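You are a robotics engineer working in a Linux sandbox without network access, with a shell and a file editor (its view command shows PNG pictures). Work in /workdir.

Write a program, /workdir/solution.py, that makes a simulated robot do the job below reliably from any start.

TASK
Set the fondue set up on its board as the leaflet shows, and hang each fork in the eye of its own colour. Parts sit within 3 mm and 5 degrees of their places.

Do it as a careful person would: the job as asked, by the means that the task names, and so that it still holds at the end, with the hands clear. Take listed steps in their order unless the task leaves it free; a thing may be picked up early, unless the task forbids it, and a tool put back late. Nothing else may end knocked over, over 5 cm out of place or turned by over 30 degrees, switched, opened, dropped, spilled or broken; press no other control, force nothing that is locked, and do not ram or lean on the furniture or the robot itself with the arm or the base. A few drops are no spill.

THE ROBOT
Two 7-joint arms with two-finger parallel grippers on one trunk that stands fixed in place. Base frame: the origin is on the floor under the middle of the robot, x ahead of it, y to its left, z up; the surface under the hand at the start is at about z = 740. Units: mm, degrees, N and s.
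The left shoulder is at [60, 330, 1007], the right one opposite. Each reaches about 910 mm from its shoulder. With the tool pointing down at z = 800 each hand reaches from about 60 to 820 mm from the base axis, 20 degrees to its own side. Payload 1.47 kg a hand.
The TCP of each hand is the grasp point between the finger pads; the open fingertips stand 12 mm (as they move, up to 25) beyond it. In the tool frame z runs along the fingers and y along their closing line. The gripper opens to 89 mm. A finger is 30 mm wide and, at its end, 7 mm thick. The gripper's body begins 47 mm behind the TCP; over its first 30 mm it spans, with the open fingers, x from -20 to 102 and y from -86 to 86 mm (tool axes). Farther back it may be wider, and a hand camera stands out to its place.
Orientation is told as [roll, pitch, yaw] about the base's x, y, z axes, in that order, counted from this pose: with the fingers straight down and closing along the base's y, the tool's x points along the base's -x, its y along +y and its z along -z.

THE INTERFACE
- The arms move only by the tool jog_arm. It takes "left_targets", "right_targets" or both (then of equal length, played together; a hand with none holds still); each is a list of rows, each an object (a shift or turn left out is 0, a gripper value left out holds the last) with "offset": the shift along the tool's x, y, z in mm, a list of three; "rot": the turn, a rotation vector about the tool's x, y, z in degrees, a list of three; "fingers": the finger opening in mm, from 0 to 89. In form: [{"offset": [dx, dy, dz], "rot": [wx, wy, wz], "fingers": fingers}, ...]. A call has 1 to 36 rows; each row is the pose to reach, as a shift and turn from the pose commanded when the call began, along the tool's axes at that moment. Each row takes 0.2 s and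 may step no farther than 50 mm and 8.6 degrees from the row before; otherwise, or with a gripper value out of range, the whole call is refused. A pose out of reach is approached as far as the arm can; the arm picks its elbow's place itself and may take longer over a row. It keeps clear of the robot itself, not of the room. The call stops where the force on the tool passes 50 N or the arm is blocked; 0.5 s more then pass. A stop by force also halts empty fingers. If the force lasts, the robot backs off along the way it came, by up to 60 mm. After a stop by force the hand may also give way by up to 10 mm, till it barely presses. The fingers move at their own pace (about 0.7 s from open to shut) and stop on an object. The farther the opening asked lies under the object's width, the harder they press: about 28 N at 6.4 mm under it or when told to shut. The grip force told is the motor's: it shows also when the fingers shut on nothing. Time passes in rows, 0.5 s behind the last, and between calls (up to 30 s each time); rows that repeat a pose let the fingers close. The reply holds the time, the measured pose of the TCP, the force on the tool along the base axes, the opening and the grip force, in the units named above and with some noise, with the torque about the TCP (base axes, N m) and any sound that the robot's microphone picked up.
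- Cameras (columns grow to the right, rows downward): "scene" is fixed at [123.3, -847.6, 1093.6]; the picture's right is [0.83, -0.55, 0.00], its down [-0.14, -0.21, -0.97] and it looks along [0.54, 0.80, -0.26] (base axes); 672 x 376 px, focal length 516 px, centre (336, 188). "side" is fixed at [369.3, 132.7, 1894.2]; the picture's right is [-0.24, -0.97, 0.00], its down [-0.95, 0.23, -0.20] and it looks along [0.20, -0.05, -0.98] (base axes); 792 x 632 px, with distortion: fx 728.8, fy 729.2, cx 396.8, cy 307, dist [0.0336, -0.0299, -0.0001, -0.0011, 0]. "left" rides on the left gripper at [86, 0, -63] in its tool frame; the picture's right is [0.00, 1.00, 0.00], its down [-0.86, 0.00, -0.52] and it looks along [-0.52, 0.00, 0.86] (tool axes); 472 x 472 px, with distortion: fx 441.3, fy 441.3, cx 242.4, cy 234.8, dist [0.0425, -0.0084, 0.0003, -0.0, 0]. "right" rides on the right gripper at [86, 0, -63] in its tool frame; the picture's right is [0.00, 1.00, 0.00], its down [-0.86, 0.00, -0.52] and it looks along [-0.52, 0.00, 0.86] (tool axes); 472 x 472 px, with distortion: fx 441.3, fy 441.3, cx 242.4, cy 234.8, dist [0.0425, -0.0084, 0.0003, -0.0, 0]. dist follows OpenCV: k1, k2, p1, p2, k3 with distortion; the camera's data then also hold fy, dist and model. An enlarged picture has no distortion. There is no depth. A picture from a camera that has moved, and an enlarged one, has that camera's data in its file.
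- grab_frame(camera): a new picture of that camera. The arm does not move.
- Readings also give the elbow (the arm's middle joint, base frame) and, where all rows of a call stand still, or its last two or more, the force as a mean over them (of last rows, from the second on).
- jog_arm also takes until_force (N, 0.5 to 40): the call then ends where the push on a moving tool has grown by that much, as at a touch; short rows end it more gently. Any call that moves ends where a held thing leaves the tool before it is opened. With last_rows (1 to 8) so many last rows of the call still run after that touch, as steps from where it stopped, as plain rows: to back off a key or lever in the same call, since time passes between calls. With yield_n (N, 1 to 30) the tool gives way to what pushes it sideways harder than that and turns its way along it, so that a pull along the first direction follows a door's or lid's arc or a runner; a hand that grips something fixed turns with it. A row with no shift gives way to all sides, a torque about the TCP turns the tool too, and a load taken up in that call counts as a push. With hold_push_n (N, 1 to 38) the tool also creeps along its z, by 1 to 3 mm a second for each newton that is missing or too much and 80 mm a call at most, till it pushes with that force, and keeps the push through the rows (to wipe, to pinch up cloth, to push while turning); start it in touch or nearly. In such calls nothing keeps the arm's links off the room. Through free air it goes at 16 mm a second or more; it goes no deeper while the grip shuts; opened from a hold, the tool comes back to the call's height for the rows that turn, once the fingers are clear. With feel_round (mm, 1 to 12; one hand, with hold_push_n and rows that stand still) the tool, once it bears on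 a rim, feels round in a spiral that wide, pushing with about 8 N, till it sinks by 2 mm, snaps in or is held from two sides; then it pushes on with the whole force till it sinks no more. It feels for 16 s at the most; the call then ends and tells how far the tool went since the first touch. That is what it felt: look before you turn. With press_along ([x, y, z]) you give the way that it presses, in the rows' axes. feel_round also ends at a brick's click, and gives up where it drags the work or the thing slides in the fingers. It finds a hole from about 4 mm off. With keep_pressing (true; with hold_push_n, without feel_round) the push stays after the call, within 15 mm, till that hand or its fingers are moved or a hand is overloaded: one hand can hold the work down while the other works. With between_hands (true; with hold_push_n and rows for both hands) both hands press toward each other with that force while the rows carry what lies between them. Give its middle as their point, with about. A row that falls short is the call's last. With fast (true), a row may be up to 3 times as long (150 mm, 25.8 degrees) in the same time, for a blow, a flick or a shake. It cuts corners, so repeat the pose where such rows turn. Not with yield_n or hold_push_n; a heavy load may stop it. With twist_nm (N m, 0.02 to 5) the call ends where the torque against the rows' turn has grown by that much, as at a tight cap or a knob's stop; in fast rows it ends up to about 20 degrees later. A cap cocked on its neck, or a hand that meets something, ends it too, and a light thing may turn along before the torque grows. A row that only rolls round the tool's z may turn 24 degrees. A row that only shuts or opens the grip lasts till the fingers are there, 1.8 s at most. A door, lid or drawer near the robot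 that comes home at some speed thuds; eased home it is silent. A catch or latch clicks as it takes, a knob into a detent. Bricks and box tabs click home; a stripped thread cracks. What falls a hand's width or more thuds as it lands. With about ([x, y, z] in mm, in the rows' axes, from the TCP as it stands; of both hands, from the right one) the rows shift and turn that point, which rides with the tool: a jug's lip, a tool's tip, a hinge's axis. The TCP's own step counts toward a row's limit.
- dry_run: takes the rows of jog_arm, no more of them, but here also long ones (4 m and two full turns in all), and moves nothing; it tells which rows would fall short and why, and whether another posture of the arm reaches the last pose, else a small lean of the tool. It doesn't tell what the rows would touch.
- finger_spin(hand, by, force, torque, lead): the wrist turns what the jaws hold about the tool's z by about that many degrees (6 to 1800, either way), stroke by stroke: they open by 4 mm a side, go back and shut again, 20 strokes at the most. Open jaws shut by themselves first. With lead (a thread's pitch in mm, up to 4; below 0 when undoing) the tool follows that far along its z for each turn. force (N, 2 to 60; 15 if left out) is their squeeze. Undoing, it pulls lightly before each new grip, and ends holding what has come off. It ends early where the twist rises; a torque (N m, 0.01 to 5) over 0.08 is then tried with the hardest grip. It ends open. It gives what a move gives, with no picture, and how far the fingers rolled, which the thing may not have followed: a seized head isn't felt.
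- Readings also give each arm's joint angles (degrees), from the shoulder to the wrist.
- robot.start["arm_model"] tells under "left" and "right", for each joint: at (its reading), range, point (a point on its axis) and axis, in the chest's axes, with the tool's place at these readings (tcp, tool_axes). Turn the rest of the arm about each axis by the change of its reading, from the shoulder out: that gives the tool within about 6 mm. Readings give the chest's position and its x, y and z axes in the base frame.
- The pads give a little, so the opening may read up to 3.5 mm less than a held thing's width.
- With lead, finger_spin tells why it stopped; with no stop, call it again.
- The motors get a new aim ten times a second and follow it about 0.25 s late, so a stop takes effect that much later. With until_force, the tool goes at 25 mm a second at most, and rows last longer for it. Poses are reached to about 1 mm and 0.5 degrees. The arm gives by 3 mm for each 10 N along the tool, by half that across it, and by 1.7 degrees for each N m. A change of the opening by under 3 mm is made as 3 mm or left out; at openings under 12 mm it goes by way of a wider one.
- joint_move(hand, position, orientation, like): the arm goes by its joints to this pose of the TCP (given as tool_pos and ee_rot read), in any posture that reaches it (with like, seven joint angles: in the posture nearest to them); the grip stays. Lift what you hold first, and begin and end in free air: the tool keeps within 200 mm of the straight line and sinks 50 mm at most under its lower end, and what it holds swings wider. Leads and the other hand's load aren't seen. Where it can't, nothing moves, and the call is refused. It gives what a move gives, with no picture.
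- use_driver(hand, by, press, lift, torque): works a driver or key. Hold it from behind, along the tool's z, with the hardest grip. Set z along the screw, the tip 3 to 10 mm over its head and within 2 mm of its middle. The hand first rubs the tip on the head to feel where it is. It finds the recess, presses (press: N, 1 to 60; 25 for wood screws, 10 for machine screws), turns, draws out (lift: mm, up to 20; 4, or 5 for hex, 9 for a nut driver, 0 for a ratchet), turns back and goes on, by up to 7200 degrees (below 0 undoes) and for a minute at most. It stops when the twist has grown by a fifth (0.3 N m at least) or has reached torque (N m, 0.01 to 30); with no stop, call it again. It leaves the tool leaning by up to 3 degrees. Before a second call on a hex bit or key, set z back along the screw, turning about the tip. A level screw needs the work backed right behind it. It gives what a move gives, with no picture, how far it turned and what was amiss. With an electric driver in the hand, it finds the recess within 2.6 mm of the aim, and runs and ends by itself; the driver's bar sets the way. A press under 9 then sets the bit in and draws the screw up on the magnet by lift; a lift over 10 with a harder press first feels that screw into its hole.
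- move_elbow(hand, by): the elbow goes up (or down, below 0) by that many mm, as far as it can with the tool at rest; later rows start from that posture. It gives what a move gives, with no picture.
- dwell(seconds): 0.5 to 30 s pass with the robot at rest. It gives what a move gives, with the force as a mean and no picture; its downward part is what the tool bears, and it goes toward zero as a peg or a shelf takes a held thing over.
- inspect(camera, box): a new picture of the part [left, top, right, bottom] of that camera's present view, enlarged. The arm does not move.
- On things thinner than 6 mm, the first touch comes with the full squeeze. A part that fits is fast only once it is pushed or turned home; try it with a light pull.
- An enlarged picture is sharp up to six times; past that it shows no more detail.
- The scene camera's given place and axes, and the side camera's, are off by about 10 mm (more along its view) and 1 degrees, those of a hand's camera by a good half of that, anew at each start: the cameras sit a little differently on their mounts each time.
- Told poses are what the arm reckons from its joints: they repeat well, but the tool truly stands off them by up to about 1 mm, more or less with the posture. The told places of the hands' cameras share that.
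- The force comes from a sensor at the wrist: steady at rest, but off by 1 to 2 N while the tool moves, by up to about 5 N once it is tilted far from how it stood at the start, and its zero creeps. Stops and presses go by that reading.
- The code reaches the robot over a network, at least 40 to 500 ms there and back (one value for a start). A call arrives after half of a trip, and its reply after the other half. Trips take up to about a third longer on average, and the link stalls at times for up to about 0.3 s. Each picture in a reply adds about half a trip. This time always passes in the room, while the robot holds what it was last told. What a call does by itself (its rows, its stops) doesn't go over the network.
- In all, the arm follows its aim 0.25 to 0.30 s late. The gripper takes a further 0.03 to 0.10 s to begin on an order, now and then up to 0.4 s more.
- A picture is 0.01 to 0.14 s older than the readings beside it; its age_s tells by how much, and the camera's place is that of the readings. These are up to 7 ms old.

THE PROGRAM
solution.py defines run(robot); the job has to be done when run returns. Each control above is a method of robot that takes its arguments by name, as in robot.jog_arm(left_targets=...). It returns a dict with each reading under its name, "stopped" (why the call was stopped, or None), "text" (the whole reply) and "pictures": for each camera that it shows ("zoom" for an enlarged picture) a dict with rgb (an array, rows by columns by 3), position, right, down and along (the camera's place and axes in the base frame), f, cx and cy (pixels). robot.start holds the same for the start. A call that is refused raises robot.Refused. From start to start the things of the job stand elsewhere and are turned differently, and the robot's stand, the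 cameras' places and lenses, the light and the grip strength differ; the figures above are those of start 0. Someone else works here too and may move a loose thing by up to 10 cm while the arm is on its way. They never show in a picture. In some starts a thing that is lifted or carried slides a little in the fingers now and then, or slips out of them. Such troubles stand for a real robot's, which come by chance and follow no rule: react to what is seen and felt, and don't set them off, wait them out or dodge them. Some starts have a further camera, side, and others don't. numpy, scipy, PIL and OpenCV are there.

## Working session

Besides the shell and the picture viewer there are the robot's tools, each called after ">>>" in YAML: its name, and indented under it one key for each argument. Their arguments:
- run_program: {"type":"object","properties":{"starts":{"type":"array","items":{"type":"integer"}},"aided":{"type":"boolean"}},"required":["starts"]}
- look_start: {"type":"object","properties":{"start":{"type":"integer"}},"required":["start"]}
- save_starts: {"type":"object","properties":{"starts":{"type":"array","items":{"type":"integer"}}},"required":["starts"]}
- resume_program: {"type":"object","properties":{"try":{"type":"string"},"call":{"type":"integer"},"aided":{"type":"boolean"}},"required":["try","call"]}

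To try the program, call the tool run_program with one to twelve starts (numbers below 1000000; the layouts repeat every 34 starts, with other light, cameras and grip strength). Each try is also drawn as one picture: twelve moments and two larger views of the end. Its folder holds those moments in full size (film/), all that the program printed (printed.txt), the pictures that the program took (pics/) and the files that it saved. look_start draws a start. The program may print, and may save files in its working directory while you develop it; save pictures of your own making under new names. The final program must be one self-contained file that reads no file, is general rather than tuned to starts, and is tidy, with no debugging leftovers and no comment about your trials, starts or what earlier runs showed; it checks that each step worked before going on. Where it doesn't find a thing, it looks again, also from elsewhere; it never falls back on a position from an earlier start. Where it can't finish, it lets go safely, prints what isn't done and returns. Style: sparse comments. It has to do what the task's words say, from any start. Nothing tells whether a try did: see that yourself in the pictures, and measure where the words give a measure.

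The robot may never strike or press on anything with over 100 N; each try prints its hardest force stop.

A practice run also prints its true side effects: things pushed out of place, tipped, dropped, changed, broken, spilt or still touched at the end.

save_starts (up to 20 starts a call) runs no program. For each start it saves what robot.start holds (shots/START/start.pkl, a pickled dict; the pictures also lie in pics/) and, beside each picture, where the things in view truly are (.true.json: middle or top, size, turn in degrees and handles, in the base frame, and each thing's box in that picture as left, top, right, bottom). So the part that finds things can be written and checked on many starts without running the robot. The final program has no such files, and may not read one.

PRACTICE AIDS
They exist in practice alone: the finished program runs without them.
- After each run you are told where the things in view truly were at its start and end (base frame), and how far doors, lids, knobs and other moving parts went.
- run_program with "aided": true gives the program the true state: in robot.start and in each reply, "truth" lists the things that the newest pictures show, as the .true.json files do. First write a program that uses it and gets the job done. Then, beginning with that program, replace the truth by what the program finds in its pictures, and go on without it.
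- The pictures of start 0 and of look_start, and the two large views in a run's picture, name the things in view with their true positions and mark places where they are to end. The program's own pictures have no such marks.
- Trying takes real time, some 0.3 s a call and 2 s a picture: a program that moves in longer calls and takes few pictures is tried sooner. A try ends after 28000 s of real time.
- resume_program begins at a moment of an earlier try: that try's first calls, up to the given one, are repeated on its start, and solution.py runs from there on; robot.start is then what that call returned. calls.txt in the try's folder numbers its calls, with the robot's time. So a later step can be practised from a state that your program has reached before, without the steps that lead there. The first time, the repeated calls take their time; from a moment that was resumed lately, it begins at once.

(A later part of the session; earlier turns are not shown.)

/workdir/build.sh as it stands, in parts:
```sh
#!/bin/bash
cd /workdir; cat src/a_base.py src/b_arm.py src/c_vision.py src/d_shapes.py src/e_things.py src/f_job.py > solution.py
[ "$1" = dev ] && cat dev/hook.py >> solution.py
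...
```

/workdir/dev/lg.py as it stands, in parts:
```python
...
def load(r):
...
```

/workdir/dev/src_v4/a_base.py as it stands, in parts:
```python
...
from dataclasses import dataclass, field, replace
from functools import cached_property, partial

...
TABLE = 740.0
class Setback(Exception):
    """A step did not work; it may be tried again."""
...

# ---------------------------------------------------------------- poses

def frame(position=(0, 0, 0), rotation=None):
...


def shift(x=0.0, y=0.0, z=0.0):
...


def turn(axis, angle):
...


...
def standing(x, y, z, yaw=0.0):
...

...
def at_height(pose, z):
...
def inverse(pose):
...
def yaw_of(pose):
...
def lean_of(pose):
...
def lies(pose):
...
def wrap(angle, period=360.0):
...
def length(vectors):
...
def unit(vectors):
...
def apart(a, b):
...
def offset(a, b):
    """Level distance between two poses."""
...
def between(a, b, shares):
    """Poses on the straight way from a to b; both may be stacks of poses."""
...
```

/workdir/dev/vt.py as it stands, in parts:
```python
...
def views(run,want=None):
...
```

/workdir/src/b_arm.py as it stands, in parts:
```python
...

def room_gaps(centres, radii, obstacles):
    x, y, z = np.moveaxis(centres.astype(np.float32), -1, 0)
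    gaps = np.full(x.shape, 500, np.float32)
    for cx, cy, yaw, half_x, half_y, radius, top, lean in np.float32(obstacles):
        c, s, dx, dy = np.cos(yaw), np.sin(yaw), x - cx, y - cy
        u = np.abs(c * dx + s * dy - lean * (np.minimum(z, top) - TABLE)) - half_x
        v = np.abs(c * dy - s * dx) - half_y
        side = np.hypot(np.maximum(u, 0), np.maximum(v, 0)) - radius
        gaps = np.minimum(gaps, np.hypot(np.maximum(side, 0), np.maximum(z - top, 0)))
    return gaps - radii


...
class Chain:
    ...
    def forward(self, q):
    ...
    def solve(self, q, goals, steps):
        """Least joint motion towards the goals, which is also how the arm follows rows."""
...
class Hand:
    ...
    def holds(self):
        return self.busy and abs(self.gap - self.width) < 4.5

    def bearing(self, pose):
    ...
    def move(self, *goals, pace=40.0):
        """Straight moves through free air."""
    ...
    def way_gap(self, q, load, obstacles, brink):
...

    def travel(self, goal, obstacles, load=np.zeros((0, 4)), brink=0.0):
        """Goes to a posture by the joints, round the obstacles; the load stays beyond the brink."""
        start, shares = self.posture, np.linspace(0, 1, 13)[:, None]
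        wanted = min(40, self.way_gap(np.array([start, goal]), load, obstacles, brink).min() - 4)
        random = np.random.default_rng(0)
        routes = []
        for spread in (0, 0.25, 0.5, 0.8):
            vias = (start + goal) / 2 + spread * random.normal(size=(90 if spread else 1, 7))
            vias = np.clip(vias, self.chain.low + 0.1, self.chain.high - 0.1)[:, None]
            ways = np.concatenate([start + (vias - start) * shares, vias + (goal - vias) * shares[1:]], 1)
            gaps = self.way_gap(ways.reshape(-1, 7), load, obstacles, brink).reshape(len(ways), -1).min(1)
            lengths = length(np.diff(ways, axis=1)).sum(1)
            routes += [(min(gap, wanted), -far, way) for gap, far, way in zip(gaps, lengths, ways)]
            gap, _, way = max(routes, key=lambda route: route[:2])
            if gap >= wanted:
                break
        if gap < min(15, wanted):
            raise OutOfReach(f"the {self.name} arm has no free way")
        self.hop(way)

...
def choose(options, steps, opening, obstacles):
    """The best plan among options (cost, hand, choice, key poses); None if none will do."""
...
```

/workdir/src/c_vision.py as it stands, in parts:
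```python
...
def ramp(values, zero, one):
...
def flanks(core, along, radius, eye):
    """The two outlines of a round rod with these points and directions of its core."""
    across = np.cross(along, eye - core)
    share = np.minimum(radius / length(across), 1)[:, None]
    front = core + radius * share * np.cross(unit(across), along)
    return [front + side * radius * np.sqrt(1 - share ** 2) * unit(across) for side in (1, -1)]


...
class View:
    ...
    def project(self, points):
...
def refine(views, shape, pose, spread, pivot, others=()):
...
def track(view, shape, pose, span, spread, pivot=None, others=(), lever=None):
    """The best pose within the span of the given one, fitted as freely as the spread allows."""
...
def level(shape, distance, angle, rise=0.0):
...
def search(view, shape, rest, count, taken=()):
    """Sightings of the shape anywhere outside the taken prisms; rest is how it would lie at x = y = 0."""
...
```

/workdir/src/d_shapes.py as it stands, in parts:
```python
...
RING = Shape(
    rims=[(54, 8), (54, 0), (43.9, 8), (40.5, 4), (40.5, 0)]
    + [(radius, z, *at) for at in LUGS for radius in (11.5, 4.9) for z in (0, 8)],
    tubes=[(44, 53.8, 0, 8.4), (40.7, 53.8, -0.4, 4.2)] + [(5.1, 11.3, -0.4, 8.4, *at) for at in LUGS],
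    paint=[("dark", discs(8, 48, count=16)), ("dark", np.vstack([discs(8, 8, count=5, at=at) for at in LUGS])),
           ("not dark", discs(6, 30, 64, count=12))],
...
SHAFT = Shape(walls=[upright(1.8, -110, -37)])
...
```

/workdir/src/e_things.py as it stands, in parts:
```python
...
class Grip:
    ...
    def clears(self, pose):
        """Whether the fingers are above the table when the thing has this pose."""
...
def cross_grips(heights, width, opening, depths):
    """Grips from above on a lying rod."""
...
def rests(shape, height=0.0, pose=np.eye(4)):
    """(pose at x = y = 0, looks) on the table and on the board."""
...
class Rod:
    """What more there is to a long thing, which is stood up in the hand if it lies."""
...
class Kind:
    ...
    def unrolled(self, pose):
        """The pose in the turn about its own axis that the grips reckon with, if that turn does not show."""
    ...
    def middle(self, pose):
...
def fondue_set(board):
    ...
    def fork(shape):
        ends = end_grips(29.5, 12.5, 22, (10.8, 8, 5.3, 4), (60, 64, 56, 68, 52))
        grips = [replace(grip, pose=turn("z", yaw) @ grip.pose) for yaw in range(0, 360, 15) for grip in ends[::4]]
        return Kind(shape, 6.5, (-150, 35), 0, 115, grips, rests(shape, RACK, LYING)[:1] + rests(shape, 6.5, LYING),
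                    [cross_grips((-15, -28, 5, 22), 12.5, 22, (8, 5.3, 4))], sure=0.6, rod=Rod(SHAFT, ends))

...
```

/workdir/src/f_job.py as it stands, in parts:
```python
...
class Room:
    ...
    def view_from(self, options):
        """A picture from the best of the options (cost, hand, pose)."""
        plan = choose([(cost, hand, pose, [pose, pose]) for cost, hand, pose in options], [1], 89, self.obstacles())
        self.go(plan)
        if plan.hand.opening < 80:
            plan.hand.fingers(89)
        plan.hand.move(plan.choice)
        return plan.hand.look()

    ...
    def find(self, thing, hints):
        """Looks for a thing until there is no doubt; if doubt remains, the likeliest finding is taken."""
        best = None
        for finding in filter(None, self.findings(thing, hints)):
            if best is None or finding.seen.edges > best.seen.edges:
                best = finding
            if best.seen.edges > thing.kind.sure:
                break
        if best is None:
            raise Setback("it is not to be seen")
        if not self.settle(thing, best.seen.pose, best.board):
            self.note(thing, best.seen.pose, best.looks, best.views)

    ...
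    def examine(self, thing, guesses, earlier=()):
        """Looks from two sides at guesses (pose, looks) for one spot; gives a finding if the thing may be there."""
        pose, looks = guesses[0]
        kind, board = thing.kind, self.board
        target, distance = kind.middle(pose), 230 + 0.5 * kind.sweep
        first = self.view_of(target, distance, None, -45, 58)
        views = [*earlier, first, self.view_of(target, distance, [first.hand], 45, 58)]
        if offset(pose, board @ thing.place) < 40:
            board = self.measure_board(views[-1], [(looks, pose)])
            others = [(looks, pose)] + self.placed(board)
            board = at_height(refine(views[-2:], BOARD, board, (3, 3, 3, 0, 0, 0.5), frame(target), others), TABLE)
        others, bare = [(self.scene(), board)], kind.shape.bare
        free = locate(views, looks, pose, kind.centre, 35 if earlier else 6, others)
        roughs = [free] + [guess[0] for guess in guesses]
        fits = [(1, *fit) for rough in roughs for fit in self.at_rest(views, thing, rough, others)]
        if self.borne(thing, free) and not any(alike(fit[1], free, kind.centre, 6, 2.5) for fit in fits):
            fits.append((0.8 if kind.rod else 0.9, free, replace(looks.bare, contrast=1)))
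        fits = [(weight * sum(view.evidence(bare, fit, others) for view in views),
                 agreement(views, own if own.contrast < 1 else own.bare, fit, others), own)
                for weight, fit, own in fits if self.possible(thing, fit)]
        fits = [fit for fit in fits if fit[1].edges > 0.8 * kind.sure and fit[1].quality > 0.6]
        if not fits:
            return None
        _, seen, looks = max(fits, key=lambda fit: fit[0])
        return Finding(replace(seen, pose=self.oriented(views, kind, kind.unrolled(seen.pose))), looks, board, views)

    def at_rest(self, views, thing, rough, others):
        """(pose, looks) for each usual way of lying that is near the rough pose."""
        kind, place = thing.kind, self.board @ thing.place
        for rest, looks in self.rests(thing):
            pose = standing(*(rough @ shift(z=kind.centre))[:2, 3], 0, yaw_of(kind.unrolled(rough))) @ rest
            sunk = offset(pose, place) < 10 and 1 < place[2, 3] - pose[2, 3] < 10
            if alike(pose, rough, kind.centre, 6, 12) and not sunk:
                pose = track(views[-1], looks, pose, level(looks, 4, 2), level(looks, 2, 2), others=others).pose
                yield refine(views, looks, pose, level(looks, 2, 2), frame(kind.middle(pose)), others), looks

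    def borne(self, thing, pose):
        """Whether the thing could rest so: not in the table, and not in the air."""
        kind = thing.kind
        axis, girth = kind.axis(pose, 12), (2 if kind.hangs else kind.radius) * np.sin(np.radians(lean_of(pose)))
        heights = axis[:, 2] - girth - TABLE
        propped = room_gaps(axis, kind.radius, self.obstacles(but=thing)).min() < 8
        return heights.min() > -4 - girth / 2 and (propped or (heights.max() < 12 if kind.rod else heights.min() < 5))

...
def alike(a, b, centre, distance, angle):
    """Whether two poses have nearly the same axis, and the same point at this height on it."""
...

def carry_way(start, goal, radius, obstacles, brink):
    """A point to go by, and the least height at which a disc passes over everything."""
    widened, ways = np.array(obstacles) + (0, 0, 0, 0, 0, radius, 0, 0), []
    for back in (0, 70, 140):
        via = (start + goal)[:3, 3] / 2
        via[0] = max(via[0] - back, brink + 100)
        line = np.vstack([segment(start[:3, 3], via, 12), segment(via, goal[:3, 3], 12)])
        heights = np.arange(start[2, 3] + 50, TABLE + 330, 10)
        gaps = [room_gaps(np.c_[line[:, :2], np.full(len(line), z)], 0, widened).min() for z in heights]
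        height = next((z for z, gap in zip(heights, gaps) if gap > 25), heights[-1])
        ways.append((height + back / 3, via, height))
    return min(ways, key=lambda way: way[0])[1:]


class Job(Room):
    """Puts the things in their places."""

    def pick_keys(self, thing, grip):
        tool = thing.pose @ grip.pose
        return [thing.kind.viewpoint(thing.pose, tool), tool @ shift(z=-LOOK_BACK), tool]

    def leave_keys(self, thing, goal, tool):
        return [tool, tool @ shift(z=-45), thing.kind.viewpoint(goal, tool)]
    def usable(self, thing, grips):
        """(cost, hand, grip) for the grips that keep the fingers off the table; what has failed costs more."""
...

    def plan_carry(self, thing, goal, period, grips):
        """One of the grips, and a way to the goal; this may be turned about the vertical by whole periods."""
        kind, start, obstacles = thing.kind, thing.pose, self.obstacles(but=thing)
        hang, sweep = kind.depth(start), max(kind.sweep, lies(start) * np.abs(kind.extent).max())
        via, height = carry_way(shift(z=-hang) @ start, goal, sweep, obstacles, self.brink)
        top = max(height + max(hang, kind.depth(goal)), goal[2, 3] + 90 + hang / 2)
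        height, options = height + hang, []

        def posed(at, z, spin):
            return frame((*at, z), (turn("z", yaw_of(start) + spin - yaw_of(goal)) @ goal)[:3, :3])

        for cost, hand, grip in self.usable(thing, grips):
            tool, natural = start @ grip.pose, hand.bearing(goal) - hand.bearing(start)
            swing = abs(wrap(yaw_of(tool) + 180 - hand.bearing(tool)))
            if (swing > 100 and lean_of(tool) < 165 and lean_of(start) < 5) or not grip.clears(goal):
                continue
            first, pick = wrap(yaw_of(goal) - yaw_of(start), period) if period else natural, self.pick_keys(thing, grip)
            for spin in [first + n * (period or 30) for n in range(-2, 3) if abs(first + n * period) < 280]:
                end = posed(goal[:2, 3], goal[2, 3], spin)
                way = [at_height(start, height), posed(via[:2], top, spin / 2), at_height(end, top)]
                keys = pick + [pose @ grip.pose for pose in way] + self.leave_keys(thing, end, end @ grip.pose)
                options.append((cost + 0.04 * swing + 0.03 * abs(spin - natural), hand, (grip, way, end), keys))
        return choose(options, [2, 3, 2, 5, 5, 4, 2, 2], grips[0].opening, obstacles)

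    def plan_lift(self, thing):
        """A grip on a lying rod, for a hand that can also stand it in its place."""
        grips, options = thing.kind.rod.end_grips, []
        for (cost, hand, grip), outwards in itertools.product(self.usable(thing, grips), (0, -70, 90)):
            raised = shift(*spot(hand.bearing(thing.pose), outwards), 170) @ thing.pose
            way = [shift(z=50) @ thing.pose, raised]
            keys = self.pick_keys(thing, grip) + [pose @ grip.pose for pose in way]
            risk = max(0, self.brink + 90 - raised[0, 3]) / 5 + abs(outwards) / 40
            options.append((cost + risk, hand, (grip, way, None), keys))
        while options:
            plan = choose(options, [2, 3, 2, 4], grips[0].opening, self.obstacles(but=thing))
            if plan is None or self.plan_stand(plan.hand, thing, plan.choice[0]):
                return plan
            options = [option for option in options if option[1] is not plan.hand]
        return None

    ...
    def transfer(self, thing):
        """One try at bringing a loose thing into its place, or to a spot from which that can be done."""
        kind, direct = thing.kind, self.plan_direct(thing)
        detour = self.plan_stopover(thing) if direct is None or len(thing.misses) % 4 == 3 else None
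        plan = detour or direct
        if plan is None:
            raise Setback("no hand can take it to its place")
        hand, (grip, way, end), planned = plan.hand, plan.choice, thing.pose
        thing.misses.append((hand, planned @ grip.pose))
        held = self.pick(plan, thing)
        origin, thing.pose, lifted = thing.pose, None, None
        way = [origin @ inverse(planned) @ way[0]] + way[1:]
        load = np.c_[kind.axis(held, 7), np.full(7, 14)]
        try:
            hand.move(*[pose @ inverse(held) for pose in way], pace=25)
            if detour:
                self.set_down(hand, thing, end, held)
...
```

View /workdir/dev/m1.png

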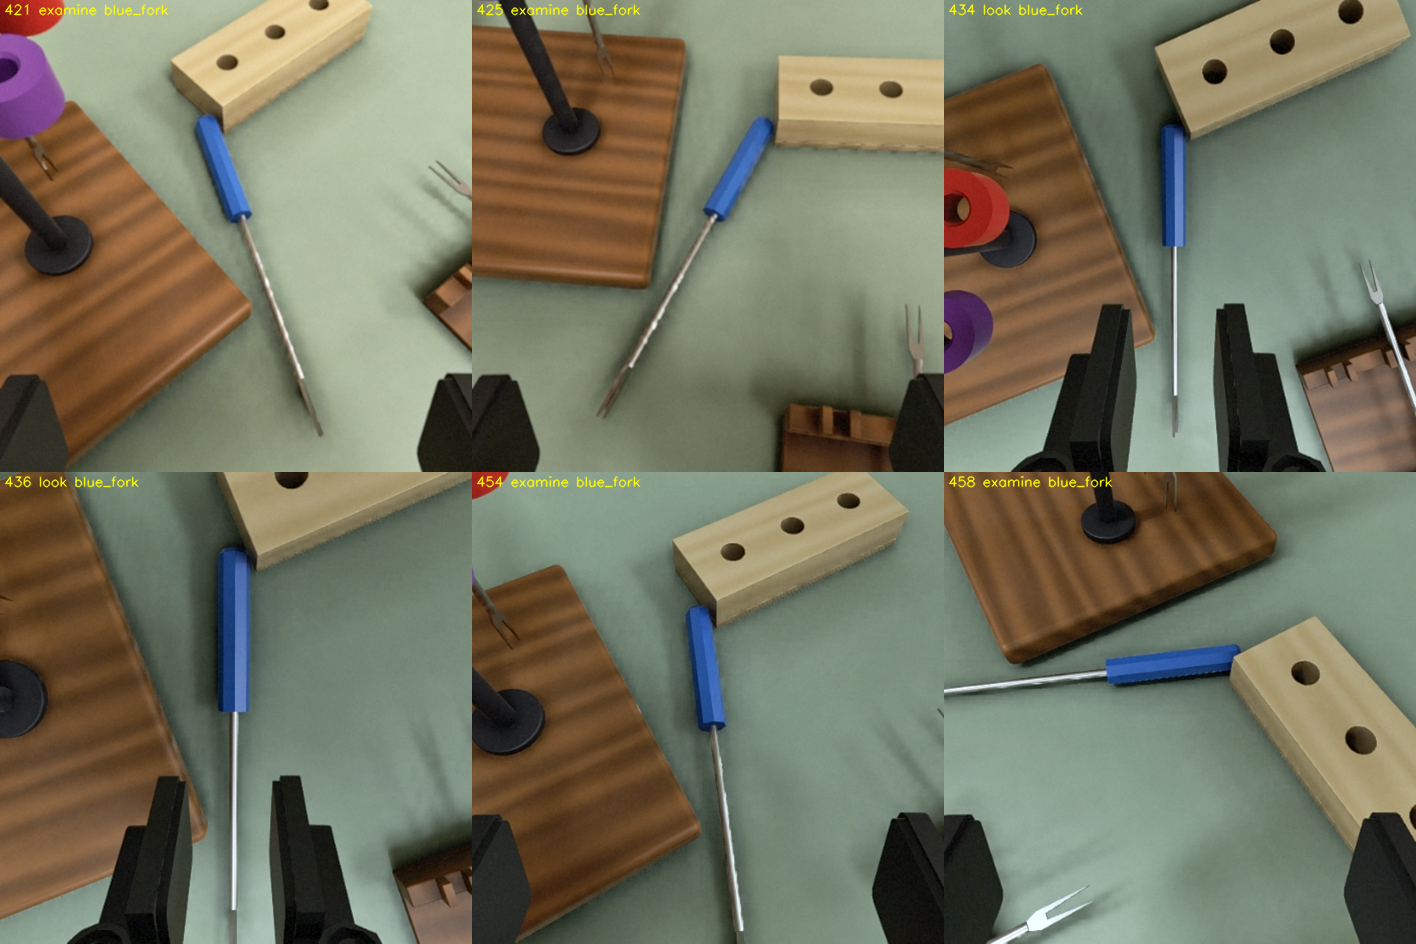

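```bash
cd /workdir/dev; python - <<'E'
import pickle,glob,numpy as np
np.set_printoptions(precision=0,suppress=True,linewidth=190)
D={}
for r in sorted(glob.glob('../runs/02[345]*')+glob.glob('../runs/01[678]*')):
    try: L=pickle.load(open(r+'/log.pkl','rb'))
    except Exception: continue
    for l in L:
        h=l['hand']; s=1 if h=='left' else -1; rd=l['read']; e=np.array(rd[h+'_elbow'])*(1,s,1)
        D.setdefault(l['tag'].split()[0],[]).append(np.r_[e,rd[h+'_joint angles']])
for k,v in D.items():
    v=np.array(v); print(k,len(v))
    for p in (0,1,50,99,100): print('   ',p,np.percentile(v,p,0))
print(pickle.load(open('../shots/0/start.pkl','rb'))['arm_model']['left']['range'])
E
```

```text
survey 272
    0 [ -85.  272. 1265.  -23.  -40.  -11.  123.  -47.   12.  -38.]
    1 [ -84.  281. 1266.  -20.  -40.  -11.  123.  -47.   12.  -37.]
    50 [   8.  319. 1298.    3.  -21.    6.  135.   -2.   34.   10.]
    99 [  76.  360. 1304.   27.   -6.   19.  145.   31.   47.   63.]
    100 [  76.  360. 1304.   27.   -6.   20.  145.   32.   47.   63.]
board 355
    0 [-147.  141. 1182.  -33.  -55.  -39.   50. -138.  -82. -119.]
    1 [ -48.  158. 1191.   -7.  -33.  -19.   53.  -58.  -41.  -95.]
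    50 [ 159.  289. 1281.   29.   13.    1.   97.   -0.   58.    0.]
    99 [ 274.  372. 1305.   56.   42.   41.  168.   76.   78.   96.]
    100 [ 297.  393. 1305.   63.   45.   55.  169.  105.   80.   98.]
look 1099
    0 [-175.   57. 1073. -116.  -80.  -96.   45. -172.  -52. -160.]
    1 [ -88.   99. 1139.  -67.  -57.  -54.   62. -162.  -37. -151.]
    50 [ 157.  316. 1272.    7.   13.    1.  118.   -1.   40.    0.]
    99 [ 303.  476. 1305.   63.   48.  112.  171.  160.   77.  144.]
    100 [ 327.  535. 1305.   90.   61.  155.  178.  170.   95.  161.]
sight 666
    0 [-163.  100. 1140.  -65.  -66.  -71.   48. -106.  -76. -163.]
    1 [-150.  135. 1161.  -55.  -62.  -41.   55. -103.  -66. -113.]
    50 [ 114.  276. 1253.   22.    2.    4.  116.   -2.   30.    2.]
    99 [ 291.  478. 1305.   62.   50.   54.  166.   94.   88.  120.]
    100 [ 318.  535. 1305.   72.   61.  100.  167.  102.   96.  159.]
hover 683
    0 [ -55.   98. 1109. -104.  -55. -104.   57. -113.  -64. -168.]
    1 [ -38.  137. 1144.  -78.  -47.  -81.   62. -104.  -51. -118.]
    50 [ 187.  260. 1254.   23.   19.    4.  106.   -2.   16.    2.]
    99 [ 300.  443. 1305.  104.   53.   94.  150.  106.   78.  122.]
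    100 [ 322.  513. 1305.  122.   65.  130.  152.  112.   87.  158.]
after 455
    0 [-111.   87. 1114.  -86.  -63.  -86.   21. -127.  -71. -137.]
    1 [ -78.  135. 1171.  -60.  -51.  -69.   53. -119.  -54. -126.]
    50 [ 205.  254. 1246.   22.   24.    5.   93.   -2.   49.    2.]
    99 [ 285.  481. 1305.   79.   47.   77.  169.  119.   92.  129.]
    100 [ 323.  550. 1305.  101.   59.  122.  170.  133.   99.  137.]
examine 982
    0 [-228.   33.  952.  -80. -102. -115.   48. -130.  -82. -157.]
    1 [-129.   33.  986.  -80.  -93. -110.   55. -116.  -79. -146.]
    50 [ 207.  299. 1208.    4.   29.    2.  117.    2.   34.    0.]
    99 [ 335.  606. 1304.   89.   70.  101.  165.  116.   68.  144.]
    100 [ 339.  625. 1305.  109.   95.  110.  169.  139.   83.  156.]
find 625
    0 [-166.  104. 1132.  -90.  -75.  -62.   52. -123.  -80. -146.]
    1 [-153.  160. 1161.  -36.  -59.  -51.   80. -110.  -60. -145.]
    50 [  36.  332. 1297.    9.  -15.    0.  134.    0.   25.   -0.]
    99 [ 245.  434. 1305.   53.   44.   32.  168.  158.   58.   97.]
    100 [ 251.  594. 1305.  108.   49.   45.  169.  159.   64.  106.]
witness 4
    0 [ -33.  333. 1284.   26.  -32.   -4.  130.    2.   -9.  -88.]
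    1 [ -31.  333. 1285.   26.  -31.   -4.  130.    2.   -9.  -88.]
    50 [  45.  342. 1304.   35.  -14.   -1.  139.   40.    5.  -45.]
    99 [  62.  385. 1305.   39.  -10.    1.  159.   77.   16.   -2.]
    100 [  62.  386. 1305.   39.  -10.    1.  159.   77.   16.   -2.]
[[-175.0, 175.0], [-116.0, 118.0], [-175.0, 175.0], [-3.0, 181.0], [-175.0, 175.0], [-95.0, 178.0], [-175.0, 175.0]]
```

```bash
cd /workdir; ls runs/025_start81/film; python - <<'E'
import cv2,glob,numpy as np
fs=sorted(glob.glob('/workdir/runs/025_start81/film/*'))
a=cv2.imread('/workdir/start0/pics/000_side.png'); b=cv2.imread(fs[4]); print(a.shape,b.shape)
b=cv2.resize(b,None,fx=a.shape[0]/b.shape[0],fy=a.shape[0]/b.shape[0]); cv2.imwrite('/workdir/dev/m.png',np.hstack([a,b]))
E
```

```text
00_0s.png
01_95s.png
02_300s.png
03_717s.png
04_1089s.png
05_1658s.png
06_2265s.png
07_2932s.png
08_3606s.png
09_4434s.png
10_5450s.png
11_6552s.png
(632, 792, 3) (400, 640, 3)
```

View /workdir/dev/m.png

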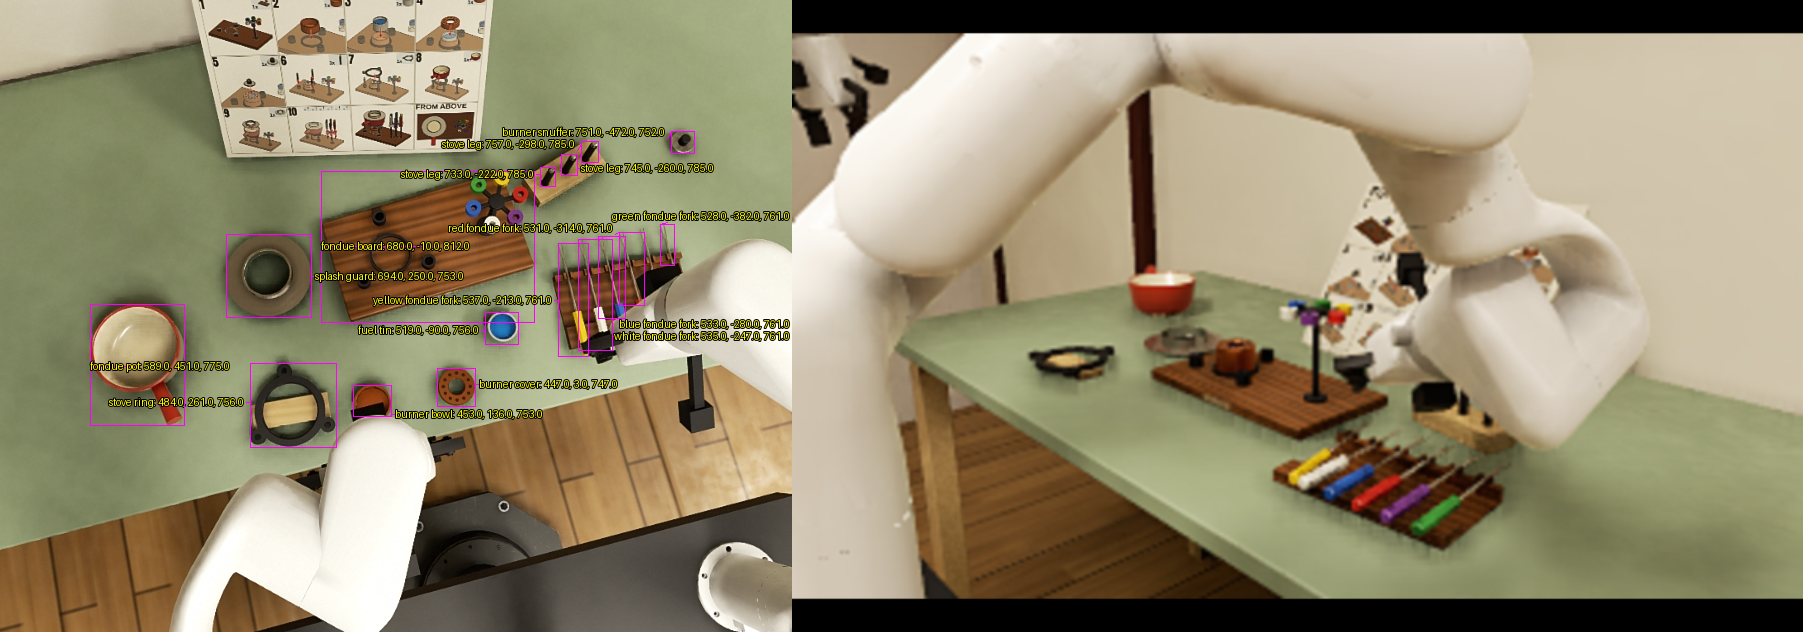

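```bash
cd /workdir; sed -n 428,446p runs/025_start81/calls.txt; cp solution.py dev/solution_025.py; cat > solution.py <<'E'
def run(robot):
    s=robot.start
    print(s.get('text')); print(s.get('stopped'))
    for c in ('left','scene'): robot.grab_frame(camera=c)
E
```

```text
428 898.4 s joint_move
429 900.5 s joint_move
430 902.8 s joint_move
431 906.1 s jog_arm
432 908.4 s jog_arm
433 910.4 s joint_move
434 911.9 s jog_arm
435 912.3 s grab_frame
436 916.2 s joint_move
437 918.2 s joint_move
438 921.5 s jog_arm
439 923.6 s joint_move
440 925.5 s joint_move
441 927.6 s joint_move
442 930.3 s jog_arm
443 933.4 s joint_move
444 934.9 s jog_arm
445 935.4 s grab_frame
446 939.5 s joint_move
```

>>> resume_program:
  try: "025_start81"
  call: 441

```text
start 81: the program ran to its end; ended at 912 s after 2 calls; force stops 1, the hardest at 50 N; side effects: fo board is still touched; picture: runs/026_start81/film.png
truly, at the start (base frame, mm): fondue board middle [660.0, -50.0, 812.0], turned -90.0 degrees; stove leg middle [757.0, -279.0, 785.0], turned -100.0 degrees; stove leg middle [750.0, -318.0, 785.0], turned -100.0 degrees; stove leg middle [742.0, -357.0, 785.0], turned -100.0 degrees; burner bowl middle [464.0, 79.0, 753.0], turned -122.0 degrees; fuel tin middle [528.0, -197.0, 756.0], turned 92.0 degrees; burner cover middle [435.0, -153.0, 747.0], turned 155.0 degrees; burner snuffer middle [605.0, -509.0, 752.0], turned -169.0 degrees; stove ring middle [529.0, 233.0, 756.0], turned -90.0 degrees; fondue pot middle [833.0, 451.0, 775.0], turned 155.0 degrees; splash guard middle [711.0, 204.0, 753.0], turned -91.0 degrees; red fondue fork middle [578.0, -366.0, 761.0], turned -85.0 degrees; yellow fondue fork middle [569.0, -265.0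, 761.0], turned -85.0 degrees; green fondue fork middle [583.0, -434.0, 761.0], turned -85.0 degrees; blue fondue fork middle [575.0, -332.0, 761.0], turned -85.0 degrees; white fondue fork middle [572.0, -299.0, 761.0], turned -85.0 degrees
truly, at the end (base frame, mm): fondue board middle [660.0, -50.0, 812.0], turned -90.0 degrees; stove leg middle [757.0, -279.0, 785.0], turned -100.0 degrees; stove leg middle [750.0, -318.0, 785.0], turned -100.0 degrees; stove leg middle [742.0, -357.0, 785.0], turned -100.0 degrees; burner bowl middle [660.0, 11.0, 773.0], turned -118.0 degrees; fuel tin middle [660.0, 11.0, 780.0], turned 112.0 degrees; burner cover middle [661.0, 12.0, 793.0], turned 177.0 degrees; burner snuffer middle [34.0, -158.0, 58.0], turned -141.0 degrees; stove ring middle [529.0, 233.0, 756.0], turned -90.0 degrees; fondue pot middle [833.0, 451.0, 775.0], turned 155.0 degrees; splash guard middle [711.0, 204.0, 753.0], turned -91.0 degrees; red fondue fork middle [578.0, -366.0, 761.0], turned -85.0 degrees; yellow fondue fork middle [570.0, -270.0, 761.0], turned -76.0 degrees; green fondue fork middle [583.0, -434.0, 761.0], turned -85.0 degrees; blue fondue fork middle [575.0, -332.0, 761.0], turned -85.0 degrees; white fondue fork middle [572.0, -299.0, 761.0], turned -85.0 degrees
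time_s: 910.4
left_tool_pos: [655.9, -106.0, 886.5]
left_ee_rot: [2.7, 61.1, 112.0]
left_contact_force: [-0.3, -0.5, 0.9]
left_moment: [0.15, 0.05, 0.03]
left_finger_gap: 88.8
left_finger_force: 0.0
left_joint angles: [21.9, 40.5, 10.9, 89.8, 90.2, 30.6, -118.0]
left_elbow: [269.1, 235.0, 1195.9]
right_tool_pos: [330.0, -559.7, 1080.0]
right_ee_rot: [0.1, 10.1, 159.8]
right_contact_force: [0.1, 0.4, 0.0]
right_moment: [-0.06, 0.04, -0.04]
right_finger_gap: 88.8
right_finger_force: 0.0
right_joint angles: [-39.3, -32.1, -2.5, 130.3, 2.3, 72.3, -21.9]
right_elbow: [-27.1, -261.0, 1283.1]
chest position: [-0.2, -0.0, 1007.0]
chest axes: [[1.0, -0.0001, 0.0001], [0.0001, 1.0, 0.0], [-0.0001, 0.0, 1.0]]
stops so far: 1, the hardest at 50 N
stopped (left hand): the force on the tool passed its limit at 50 N (the readings are from after the stop); the commanded pose is now the measured one
stopped (left hand): the force on the tool passed its limit at 50 N (the readings are from after the stop); the commanded pose is now the measured one
```

```bash
cd /workdir; ls runs/026_start81/pics runs/026_start81/film; python - <<'E'
import cv2,glob,numpy as np
fs=sorted(glob.glob('/workdir/runs/026_start81/pics/*.png'))[-2:]; ims=[cv2.imread(f) for f in fs]
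ims=[cv2.resize(b,None,fx=600/b.shape[0],fy=600/b.shape[0]) for b in ims]; cv2.imwrite('/workdir/dev/m.png',np.hstack(ims))
E
```

```text
runs/026_start81/film:
00_0s.png
01_36s.png
02_60s.png
03_95s.png
04_168s.png
05_238s.png
06_300s.png
07_419s.png
08_577s.png
09_753s.png
10_839s.png
11_912s.png

runs/026_start81/pics:
495_left.json
495_left.png
496_scene.json
496_scene.png
```

View /workdir/dev/m.png

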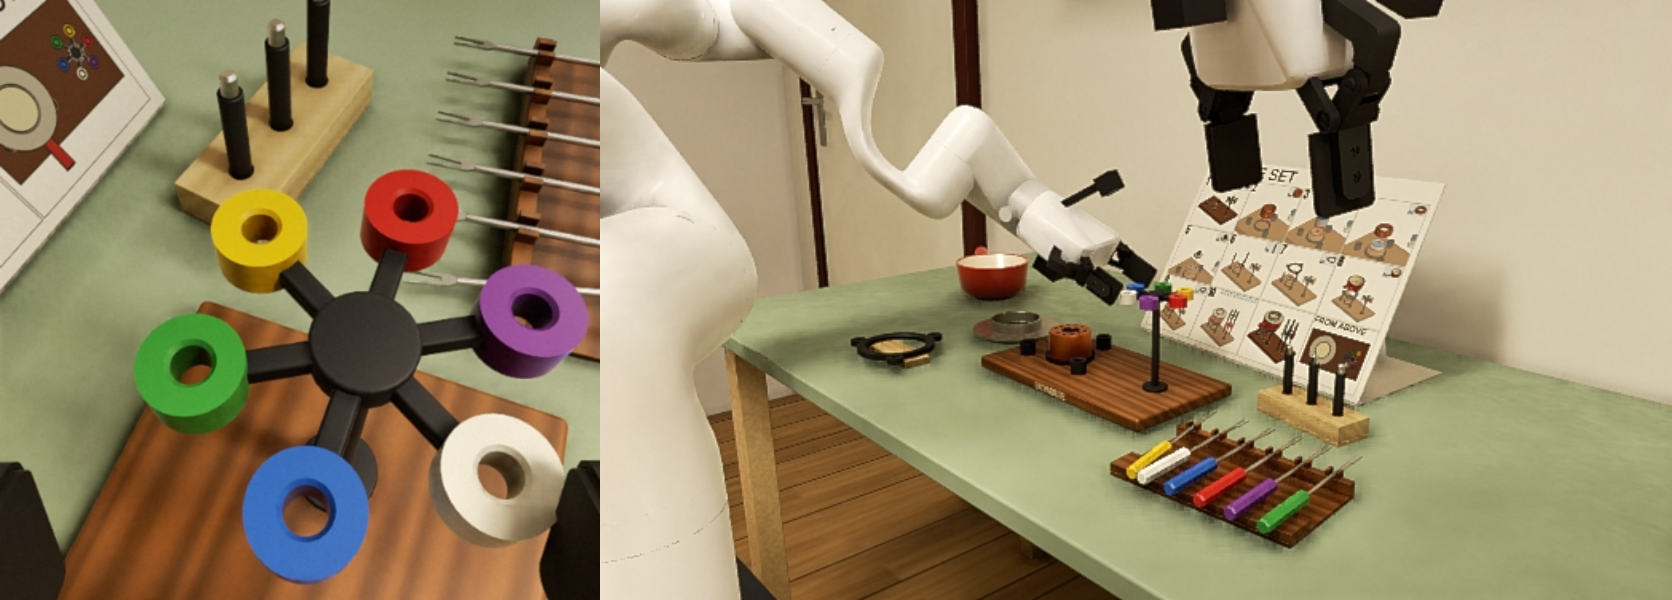

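```bash
cd /workdir; cp dev/solution_025.py solution.py; python - <<'E'
import glob,re,os
n=0
for r in sorted(glob.glob('runs/01[4-8]*')+glob.glob('runs/02[1345]*')):
    if not os.path.exists(r+'/out.txt'): continue
    n+=1
    L=open(r+'/out.txt').read().split('\n'); out=[]
    for i,l in enumerate(L):
        if 'left the tool' in l and 'stopped' in l:
            nm=next((re.search(r'SETBACK \w+ (\w+)',x).group(1) for x in L[i:i+4] if 'SETBACK' in x),'?')
            f=next((re.sub(r' +',' ',x.split('found')[1]).split('yaw')[0].split('rel')[-1] for x in L[i:i+60] if ' found ' in x and 'board' not in x),'not found')
            out.append('%s dz%s ->%s'%(nm,l.split('moved')[1].split(']')[0].split()[-1].strip('.'),f))
    p=open(r+'/printed.txt').read()
    print(r[5:],'OK ' if 'is up' in p else 'BAD','slid',sum('SLID' in l for l in L),' | '.join(out))
print(n)
E
```

```text
014_start44 OK  slid 0 
014_start45 OK  slid 6 leg_3 dz93 -> leg 3 [ 722.4 -295.9 745. ] err[-0.6 0.1 0. ] 
014_start46 BAD slid 0 white_fork dz312 -> white fork [538.6 -3.6 746.5] err[ 2.7 -0.6 0.5] 
014_start47 OK  slid 2 burner_bowl dz98 -> burner bowl [488.5 68.6 740. ] err[-0.5 -0.4 -0. ]  | leg_3 dz91 -> leg 3 [ 757.3 -278.7 745. ] err[ 0.3 -0.7 0. ] 
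014_start48 OK  slid 1 
014_start49 OK  slid 2 
014_start50 BAD slid 0 
014_start51 BAD slid 0 green_fork dz61 -> green fork [ 391.1 -352.9 761. ] err[-0.7 -0.9 0. ]  | red_fork dz221 -> red fork sits 
016_start52 OK  slid 0 red_fork dz80 -> red fork [ 449. -359.6 761. ] err[ 0.5 0.4 -0. ] 
016_start53 OK  slid 3 snuffer dz180 -> snuffer [ 702.3 -422.6 740. ] err[0.3 0.4 0. ] 
016_start54 OK  slid 1 
016_start55 OK  slid 1 
017_start56 OK  slid 2 
017_start57 OK  slid 1 
017_start58 BAD slid 0 leg_2 dz171 -> leg 2 [779.9 -98.7 746. ] err[ 3.9 -40.7 8. ] 
017_start59 OK  slid 1 
017_start60 OK  slid 1 
017_start61 OK  slid 0 leg_3 dz74 -> leg 3 [ 763. -319.3 745. ] err[-0. -0.3 0. ]  | green_fork dz95 -> green fork [ 531.5 -405.2 761. ] err[-0.1 -0.2 -0. ]  | purple_fork dz136 -> purple fork [ 537.4 -368.1 761. ] 
018_start58 BAD slid 0 burner_bowl dz74 -> burner bowl [411. 80.2 740. ] err[ 0. 0.2 -0. ]  | snuffer dz69 -> snuffer [ 765.6 -495.6 740. ] err[-0.4 -0.6 0. ]  | snuffer dz78 -> snuffer [ 719.6 -270. 762.3] err[ 19.6 241. 33.3] 
018_start62 OK  slid 2 
018_start63 BAD slid 0 burner_bowl dz97 -> burner bowl [604.4 156.6 760. ] err[115.4 62.6 20. ]  | burner_bowl dz23 ->not found
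018_start64 OK  slid 3 fuel_tin dz114 -> fuel tin [508.5 56.2 760. ] err[ 1.5 -0.8 -4. ]  | leg_2 dz74 -> leg 2 [ 636.2 -281.4 745. ] err[0.2 0.6 0. ] 
018_start65 OK  slid 1 
018_start66 OK  slid 2 burner_cover dz78 -> burner cover [ 292.8 -223.7 740. ] err[ 0.8 0.3 -0. ]  | green_fork dz150 -> green fork [ 374.8 -381. 761. ] err[-0.9 -1. -0. ] 
021_start58 BAD slid 1 blue_fork dz296 -> [ 33.6 -26.8 -13.7] lean 12.1 
023_start67 OK  slid 1 
023_start68 OK  slid 1 
023_start69 OK  slid 1 
023_start70 OK  slid 3 yellow_fork dz160 -> [ 113.8 -197.3 -139.4] lean 74.6  | white_fork dz80 -> [ 186.3 -203.5 -159. ] lean 90.0 
023_start71 OK  slid 2 
023_start72 OK  slid 4 
024_start73 OK  slid 2 
024_start74 OK  slid 1 
024_start75 OK  slid 2 
024_start76 BAD slid 0 stove_ring dz153 -> [-158.4 -214.9 -82.5] lean 7.0 
024_start77 OK  slid 1 
024_start78 OK  slid 1 pot dz107 -> [ -42.2 -463.4 -90. ] lean 0.0 
025_start79 OK  slid 2 purple_fork dz171 -> [ 229.5 -114.5 -144.6] lean 76.4 
025_start80 BAD slid 0 burner_bowl dz61 -> [ -2.7 -167.5 -20. ] lean 0.0  | blue_fork dz321 -> [ 132.6 -13.5 -159. ] lean 90.0  | purple_fork dz241 -> [ 100.7 -59.4 -173.5] lean 90.0  | purple_fork dz35 -> [ 323.2 -16.3 -173.5] lean 90.0 
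025_start81 BAD slid 0 snuffer dz180 ->not found
025_start82 OK  slid 1 
025_start83 OK  slid 2 
025_start84 BAD slid 0 
43
```

```bash
cd /workdir && rm -rf dev/src_v5 && cp -r src dev/src_v5 && python - <<'E'
def sub(s,a,b):
    assert s.count(a)==1,(s.count(a),a)
    return s.replace(a,b)
def span(s,a,b,new):
    i=s.index(a); return s[:i]+new+s[s.index(b,i):]
p='src/a_base.py'; s=open(p).read()
s=sub(s,'''# ---------------------------------------------------------------- poses''','''class DeadEnd(Setback):
    """Trying again is unlikely to help."""


# ---------------------------------------------------------------- poses''')
open(p,'w').write(s)

p='src/b_arm.py'; s=open(p).read()
s=sub(s,'''def room_gaps(''','''def grown(obstacles, wider, higher=0.0):
    return [obstacle + (0, 0, 0, 0, 0, wider, higher, 0) for obstacle in obstacles]


def room_gaps(''')
s=sub(s,"return self.busy and abs(self.gap - self.width) < 4.5","return self.busy and max(1.5, self.width - 4.5) < self.gap < self.width + 4.5")
s=span(s,"    def travel(self, goal,","        wanted = min(",'''    def way_up(self, q, *surroundings):
        """How far the tool has to rise from this posture to be in free air, and the posture there."""
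        lifts = np.arange(0, 161, 20)
        goals = np.array([shift(z=lift) for lift in lifts]) @ self.chain.forward(q[None])[0]
        postures, reached = self.chain.solve(np.tile(q, (len(lifts), 1)), goals, 8)
        merits = np.minimum(self.way_gap(postures, *surroundings), 35) - lifts / 20
        best = (merits - 1000 * ~reached).argmax()
        return lifts[best], postures[best]

    def travel(self, goal, obstacles, load=np.zeros((0, 4)), brink=0.0):
        """Goes by the joints, round the obstacles, to a posture or to free air over it; the load stays beyond the brink."""
        lift = self.way_up(self.posture, load, obstacles, brink)[0]
        if lift:
            with suppress(OutOfReach):
                self.move(shift(z=lift) @ self.aim)
        start, goal, shares = self.posture, self.way_up(goal, load, obstacles, brink)[1], np.linspace(0, 1, 13)[:, None]
''')
open(p,'w').write(s)

p='src/c_vision.py'; s=open(p).read()
s=sub(s,"share = np.minimum(radius / length(across), 1)[:, None]","share = radius / np.maximum(length(across), radius)[:, None]")
open(p,'w').write(s)

p='src/e_things.py'; s=open(p).read()
s=sub(s,'''                    [cross_grips((-15, -28, 5, 22), 12.5, 22, (8, 5.3, 4))], sure=0.6, rod=Rod(SHAFT, ends))''',
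'''                    [cross_grips((-15, -28, 5, 22), 12.5, 22, (8, 5.3, 4)), shaft], sure=0.6, rod=Rod(SHAFT, ends))''')
s=sub(s,'''        return Kind(shape, 6.5, (-150, 35)''','''        shaft = [replace(grip, cost=grip.cost + 15) for grip in cross_grips((-60, -85, -110), 3.6, 14, (5.3, 4))]
        return Kind(shape, 6.5, (-150, 35)''')
open(p,'w').write(s)

p='src/f_job.py'; s=open(p).read()
s=sub(s,'''        plan = choose([(cost, hand, pose, [pose, pose]) for cost, hand, pose in options], [1], 89, self.obstacles())
''','''        options = [(cost, hand, pose, [shift(z=40) @ pose, pose]) for cost, hand, pose in options]
        plan = choose(options, [1], 89, grown(self.obstacles(), 15, 15))
''')
s=sub(s,'raise Setback("it is not to be seen")','raise DeadEnd("it is not to be seen")')
s=sub(s,'raise Setback("no hand can take it to its place")','raise DeadEnd("no hand can take it to its place")')
s=sub(s,'''        roughs = [free] + [guess[0] for guess in guesses]
        fits = [(1, *fit) for rough in roughs for fit in self.at_rest(views, thing, rough, others)]
''','''        roughs = [free] + [guess[0] for guess in guesses]
        fits = [(1 if self.borne(thing, fit) else 0.85, fit, own) for fit, own in self.at_rest(views, thing, roughs, others)]
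''')
s=span(s,"    def at_rest(","    def borne(",'''    def at_rest(self, views, thing, roughs, others):
        """(pose, looks) for each usual way of lying that looks like one of the rough poses."""
        kind, place, tried = thing.kind, self.board @ thing.place, []
        for rough, (rest, looks) in itertools.product(roughs, self.rests(thing)):
            centre, height = (rough @ shift(z=kind.centre))[None, :3, 3], (rest @ shift(z=kind.centre))[2, 3]
            at = views[0].ground(views[0].project(centre), height)[0]
            pose = standing(*at[:2], 0, yaw_of(kind.unrolled(rough))) @ rest
            sunk = offset(pose, place) < 10 and 1 < place[2, 3] - pose[2, 3] < 10
            known = any(own is looks and max(apart(other, pose)) < 2 for other, own in tried)
            if alike(pose, rough, kind.centre, 25, 12) and not sunk and not known:
                tried.append((pose, looks))
                pose = track(views[-1], looks, pose, level(looks, 4, 2), level(looks, 2, 2), others=others).pose
                yield refine(views, looks, pose, level(looks, 2, 2), frame(kind.middle(pose)), others), looks

''')
s=span(s,"def carry_way(","class Job(",'''def carry_way(start, goal, radius, obstacles, brink):
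    """Points for the underside of a load. They keep it low and over bare table, where a fall does little harm."""
    t, aside = np.linspace(0, 1, 9)[:, None], unit(np.cross(goal - start, (0, 0, 1)))
    ways = np.array([start + (goal - start) * t + aside * 3 * t * (1 - t) * (a + (b - a) * t)
                     for a, b in itertools.product(range(-300, 301, 60), repeat=2)]) * (1, 1, 0)
    steps, levels = np.diff(ways, axis=1), TABLE + np.arange(45, 330, 10)
    ground = ways[:, :-1, None] + steps[:, :, None] * np.linspace(0, 1, 4)[:, None]
    points = ground[..., None, :] + np.outer(levels, (0, 0, 1))
    clear = np.minimum(room_gaps(points, 22, grown(obstacles, radius)), room_gaps(points + (0, 0, 150), 95, obstacles)) > 0
    heights = levels[(~clear[..., :-1]).sum(-1).max(-1)]
    risks = 60 * (room_gaps(ground, radius, obstacles) < 10) + 200 * ramp(ground[..., 0], brink + 150, brink + 40)
    best = (length(steps) * (heights - TABLE + 30 + risks.mean(-1))).sum(1).argmin()
    ways[best, :, 2] = np.maximum(np.r_[start[2], heights[best]], np.r_[heights[best], goal[2]])
    return ways[best]


''')
s=span(s,"    def plan_carry(","    def plan_lift(",'''    def plan_carry(self, thing, goal, period, grips):
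        """One of the grips, and a way to the goal; this may be turned about the vertical by whole periods."""
        kind, start, obstacles, options = thing.kind, thing.pose, self.obstacles(but=thing), []
        attitudes = between(start, turn("z", yaw_of(start) - yaw_of(goal)) @ goal, np.minimum(np.arange(9) / 4, 1))
        hang, sweep = max(map(kind.depth, attitudes)), max(kind.sweep, lies(start) * np.abs(kind.extent).max())
        ends = start[:3, 3] + (0, 0, 50 - hang), goal[:3, 3] + (0, 0, kind.engage % 100 + 35 - hang)
        points = carry_way(*ends, sweep, obstacles, self.brink)

        @cache
        def way(spin, lift):
            return np.array([frame(point + (0, 0, hang + lift), (turn("z", spin * i / 8) @ attitude)[:3, :3])
                             for i, (point, attitude) in enumerate(zip(points, attitudes))])

        for cost, hand, grip in self.usable(thing, grips):
            tool, natural = start @ grip.pose, hand.bearing(goal) - hand.bearing(start)
            swing = abs(wrap(yaw_of(tool) + 180 - hand.bearing(tool)))
            if (swing > 100 and lean_of(tool) < 165 and lean_of(start) < 5) or not grip.clears(goal):
                continue
            first, pick = wrap(yaw_of(goal) - yaw_of(start), period) if period else natural, self.pick_keys(thing, grip)
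            for spin in [first + n * (period or 30) for n in range(-2, 3) if abs(first + n * period) < 280]:
                end = at_height(way(spin, 0)[-1], goal[2, 3])
                leave, bother = self.leave_keys(thing, end, end @ grip.pose), 0.04 * swing + 0.03 * abs(spin - natural)
                options += [(cost + bother + 0.3 * lift, hand, (grip, way(spin, lift), end),
                             [*pick, *way(spin, lift) @ grip.pose, *leave]) for lift in (0, 80)]
        return choose(options, [2, 3, 2] + [2] * 8 + [2, 2, 2], grips[0].opening, obstacles)

''')
s=sub(s,"        way = [origin @ inverse(planned) @ way[0]] + way[1:]\n","        way = np.array([origin @ inverse(planned) @ way[0], *way[1:]])\n")
s=sub(s,'''            hand.move(*[pose @ inverse(held) for pose in way], pace=25)
''','''            for stretch in np.array_split(way, 3 if kind.shape is RING else 1):
                hand.move(*stretch @ inverse(held), pace=25)
                if not hand.holds:
                    raise Setback("it has slipped")
''')
open(p,'w').write(s)
p='src/a_base.py'; s=open(p).read()
s=sub(s,"from functools import cached_property, partial","from functools import cache, cached_property, partial"); open(p,'w').write(s)
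E
python --version; grep -n "def transfer" -A48 src/f_job.py
```

```text
Python 3.13.15
624:    def transfer(self, thing):
625-        """One try at bringing a loose thing into its place, or to a spot from which that can be done."""
626-        kind, direct = thing.kind, self.plan_direct(thing)
627-        detour = self.plan_stopover(thing) if direct is None or len(thing.misses) % 4 == 3 else None
628-        plan = detour or direct
629-        if plan is None:
630-            raise DeadEnd("no hand can take it to its place")
631-        hand, (grip, way, end), planned = plan.hand, plan.choice, thing.pose
632-        thing.misses.append((hand, planned @ grip.pose))
633-        held = self.pick(plan, thing)
634-        origin, thing.pose, lifted = thing.pose, None, None
635-        way = np.array([origin @ inverse(planned) @ way[0], *way[1:]])
636-        load = np.c_[kind.axis(held, 7), np.full(7, 14)]
637-        try:
638-            for stretch in np.array_split(way, 3 if kind.shape is RING else 1):
639-                hand.move(*stretch @ inverse(held), pace=25)
640-                if not hand.holds:
641-                    raise Setback("it has slipped")
642-            if detour:
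643-                self.set_down(hand, thing, end, held)
644-                thing.misses.clear()
645-                return self.find(thing, [end])
646-            if lies(origin):
647-                lifted = Plan(hand, None, hand.posture)
648-                self.go(self.plan_stand(hand, thing, grip), load)
649-            goal = self.deliver(hand, thing, held)
650-        except Setback:
651-            if hand.holds:
652-                clear = max(way[-1][2, 3], TABLE + thing.place[2, 3] + kind.engage + 30) - (hand.aim @ held)[2, 3]
653-                hand.move(shift(z=max(0, clear)) @ hand.aim, pace=25)
654-                if lifted:
655-                    self.go(lifted, load)
656-                hand.move(*[pose @ inverse(held) for pose in way[-2::-1]], pace=25)
657-                self.set_down(hand, thing, origin, held)
658-            raise
659-        self.let_go(hand, thing, goal)
660-        thing.misses.pop()
661-        thing.placings += 1
662-        if kind.shape is POT or not self.verify(hand.look(), thing, goal):
663-            self.find(thing, [goal])
664-
665-    def set_down(self, hand, thing, pose, held):
666-        tool = pose @ inverse(held)
667-        hand.move(shift(z=35) @ tool, pace=25)
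668-        hand.feel(shift(z=-14 - thing.kind.weight) @ tool, thing.kind.weight + 3)
669-        self.let_go(hand, thing, pose)
670-
671-    def withdraw(self, hand):
672-        """Puts down whatever the fingers are shut on, and rises into free air."""
```

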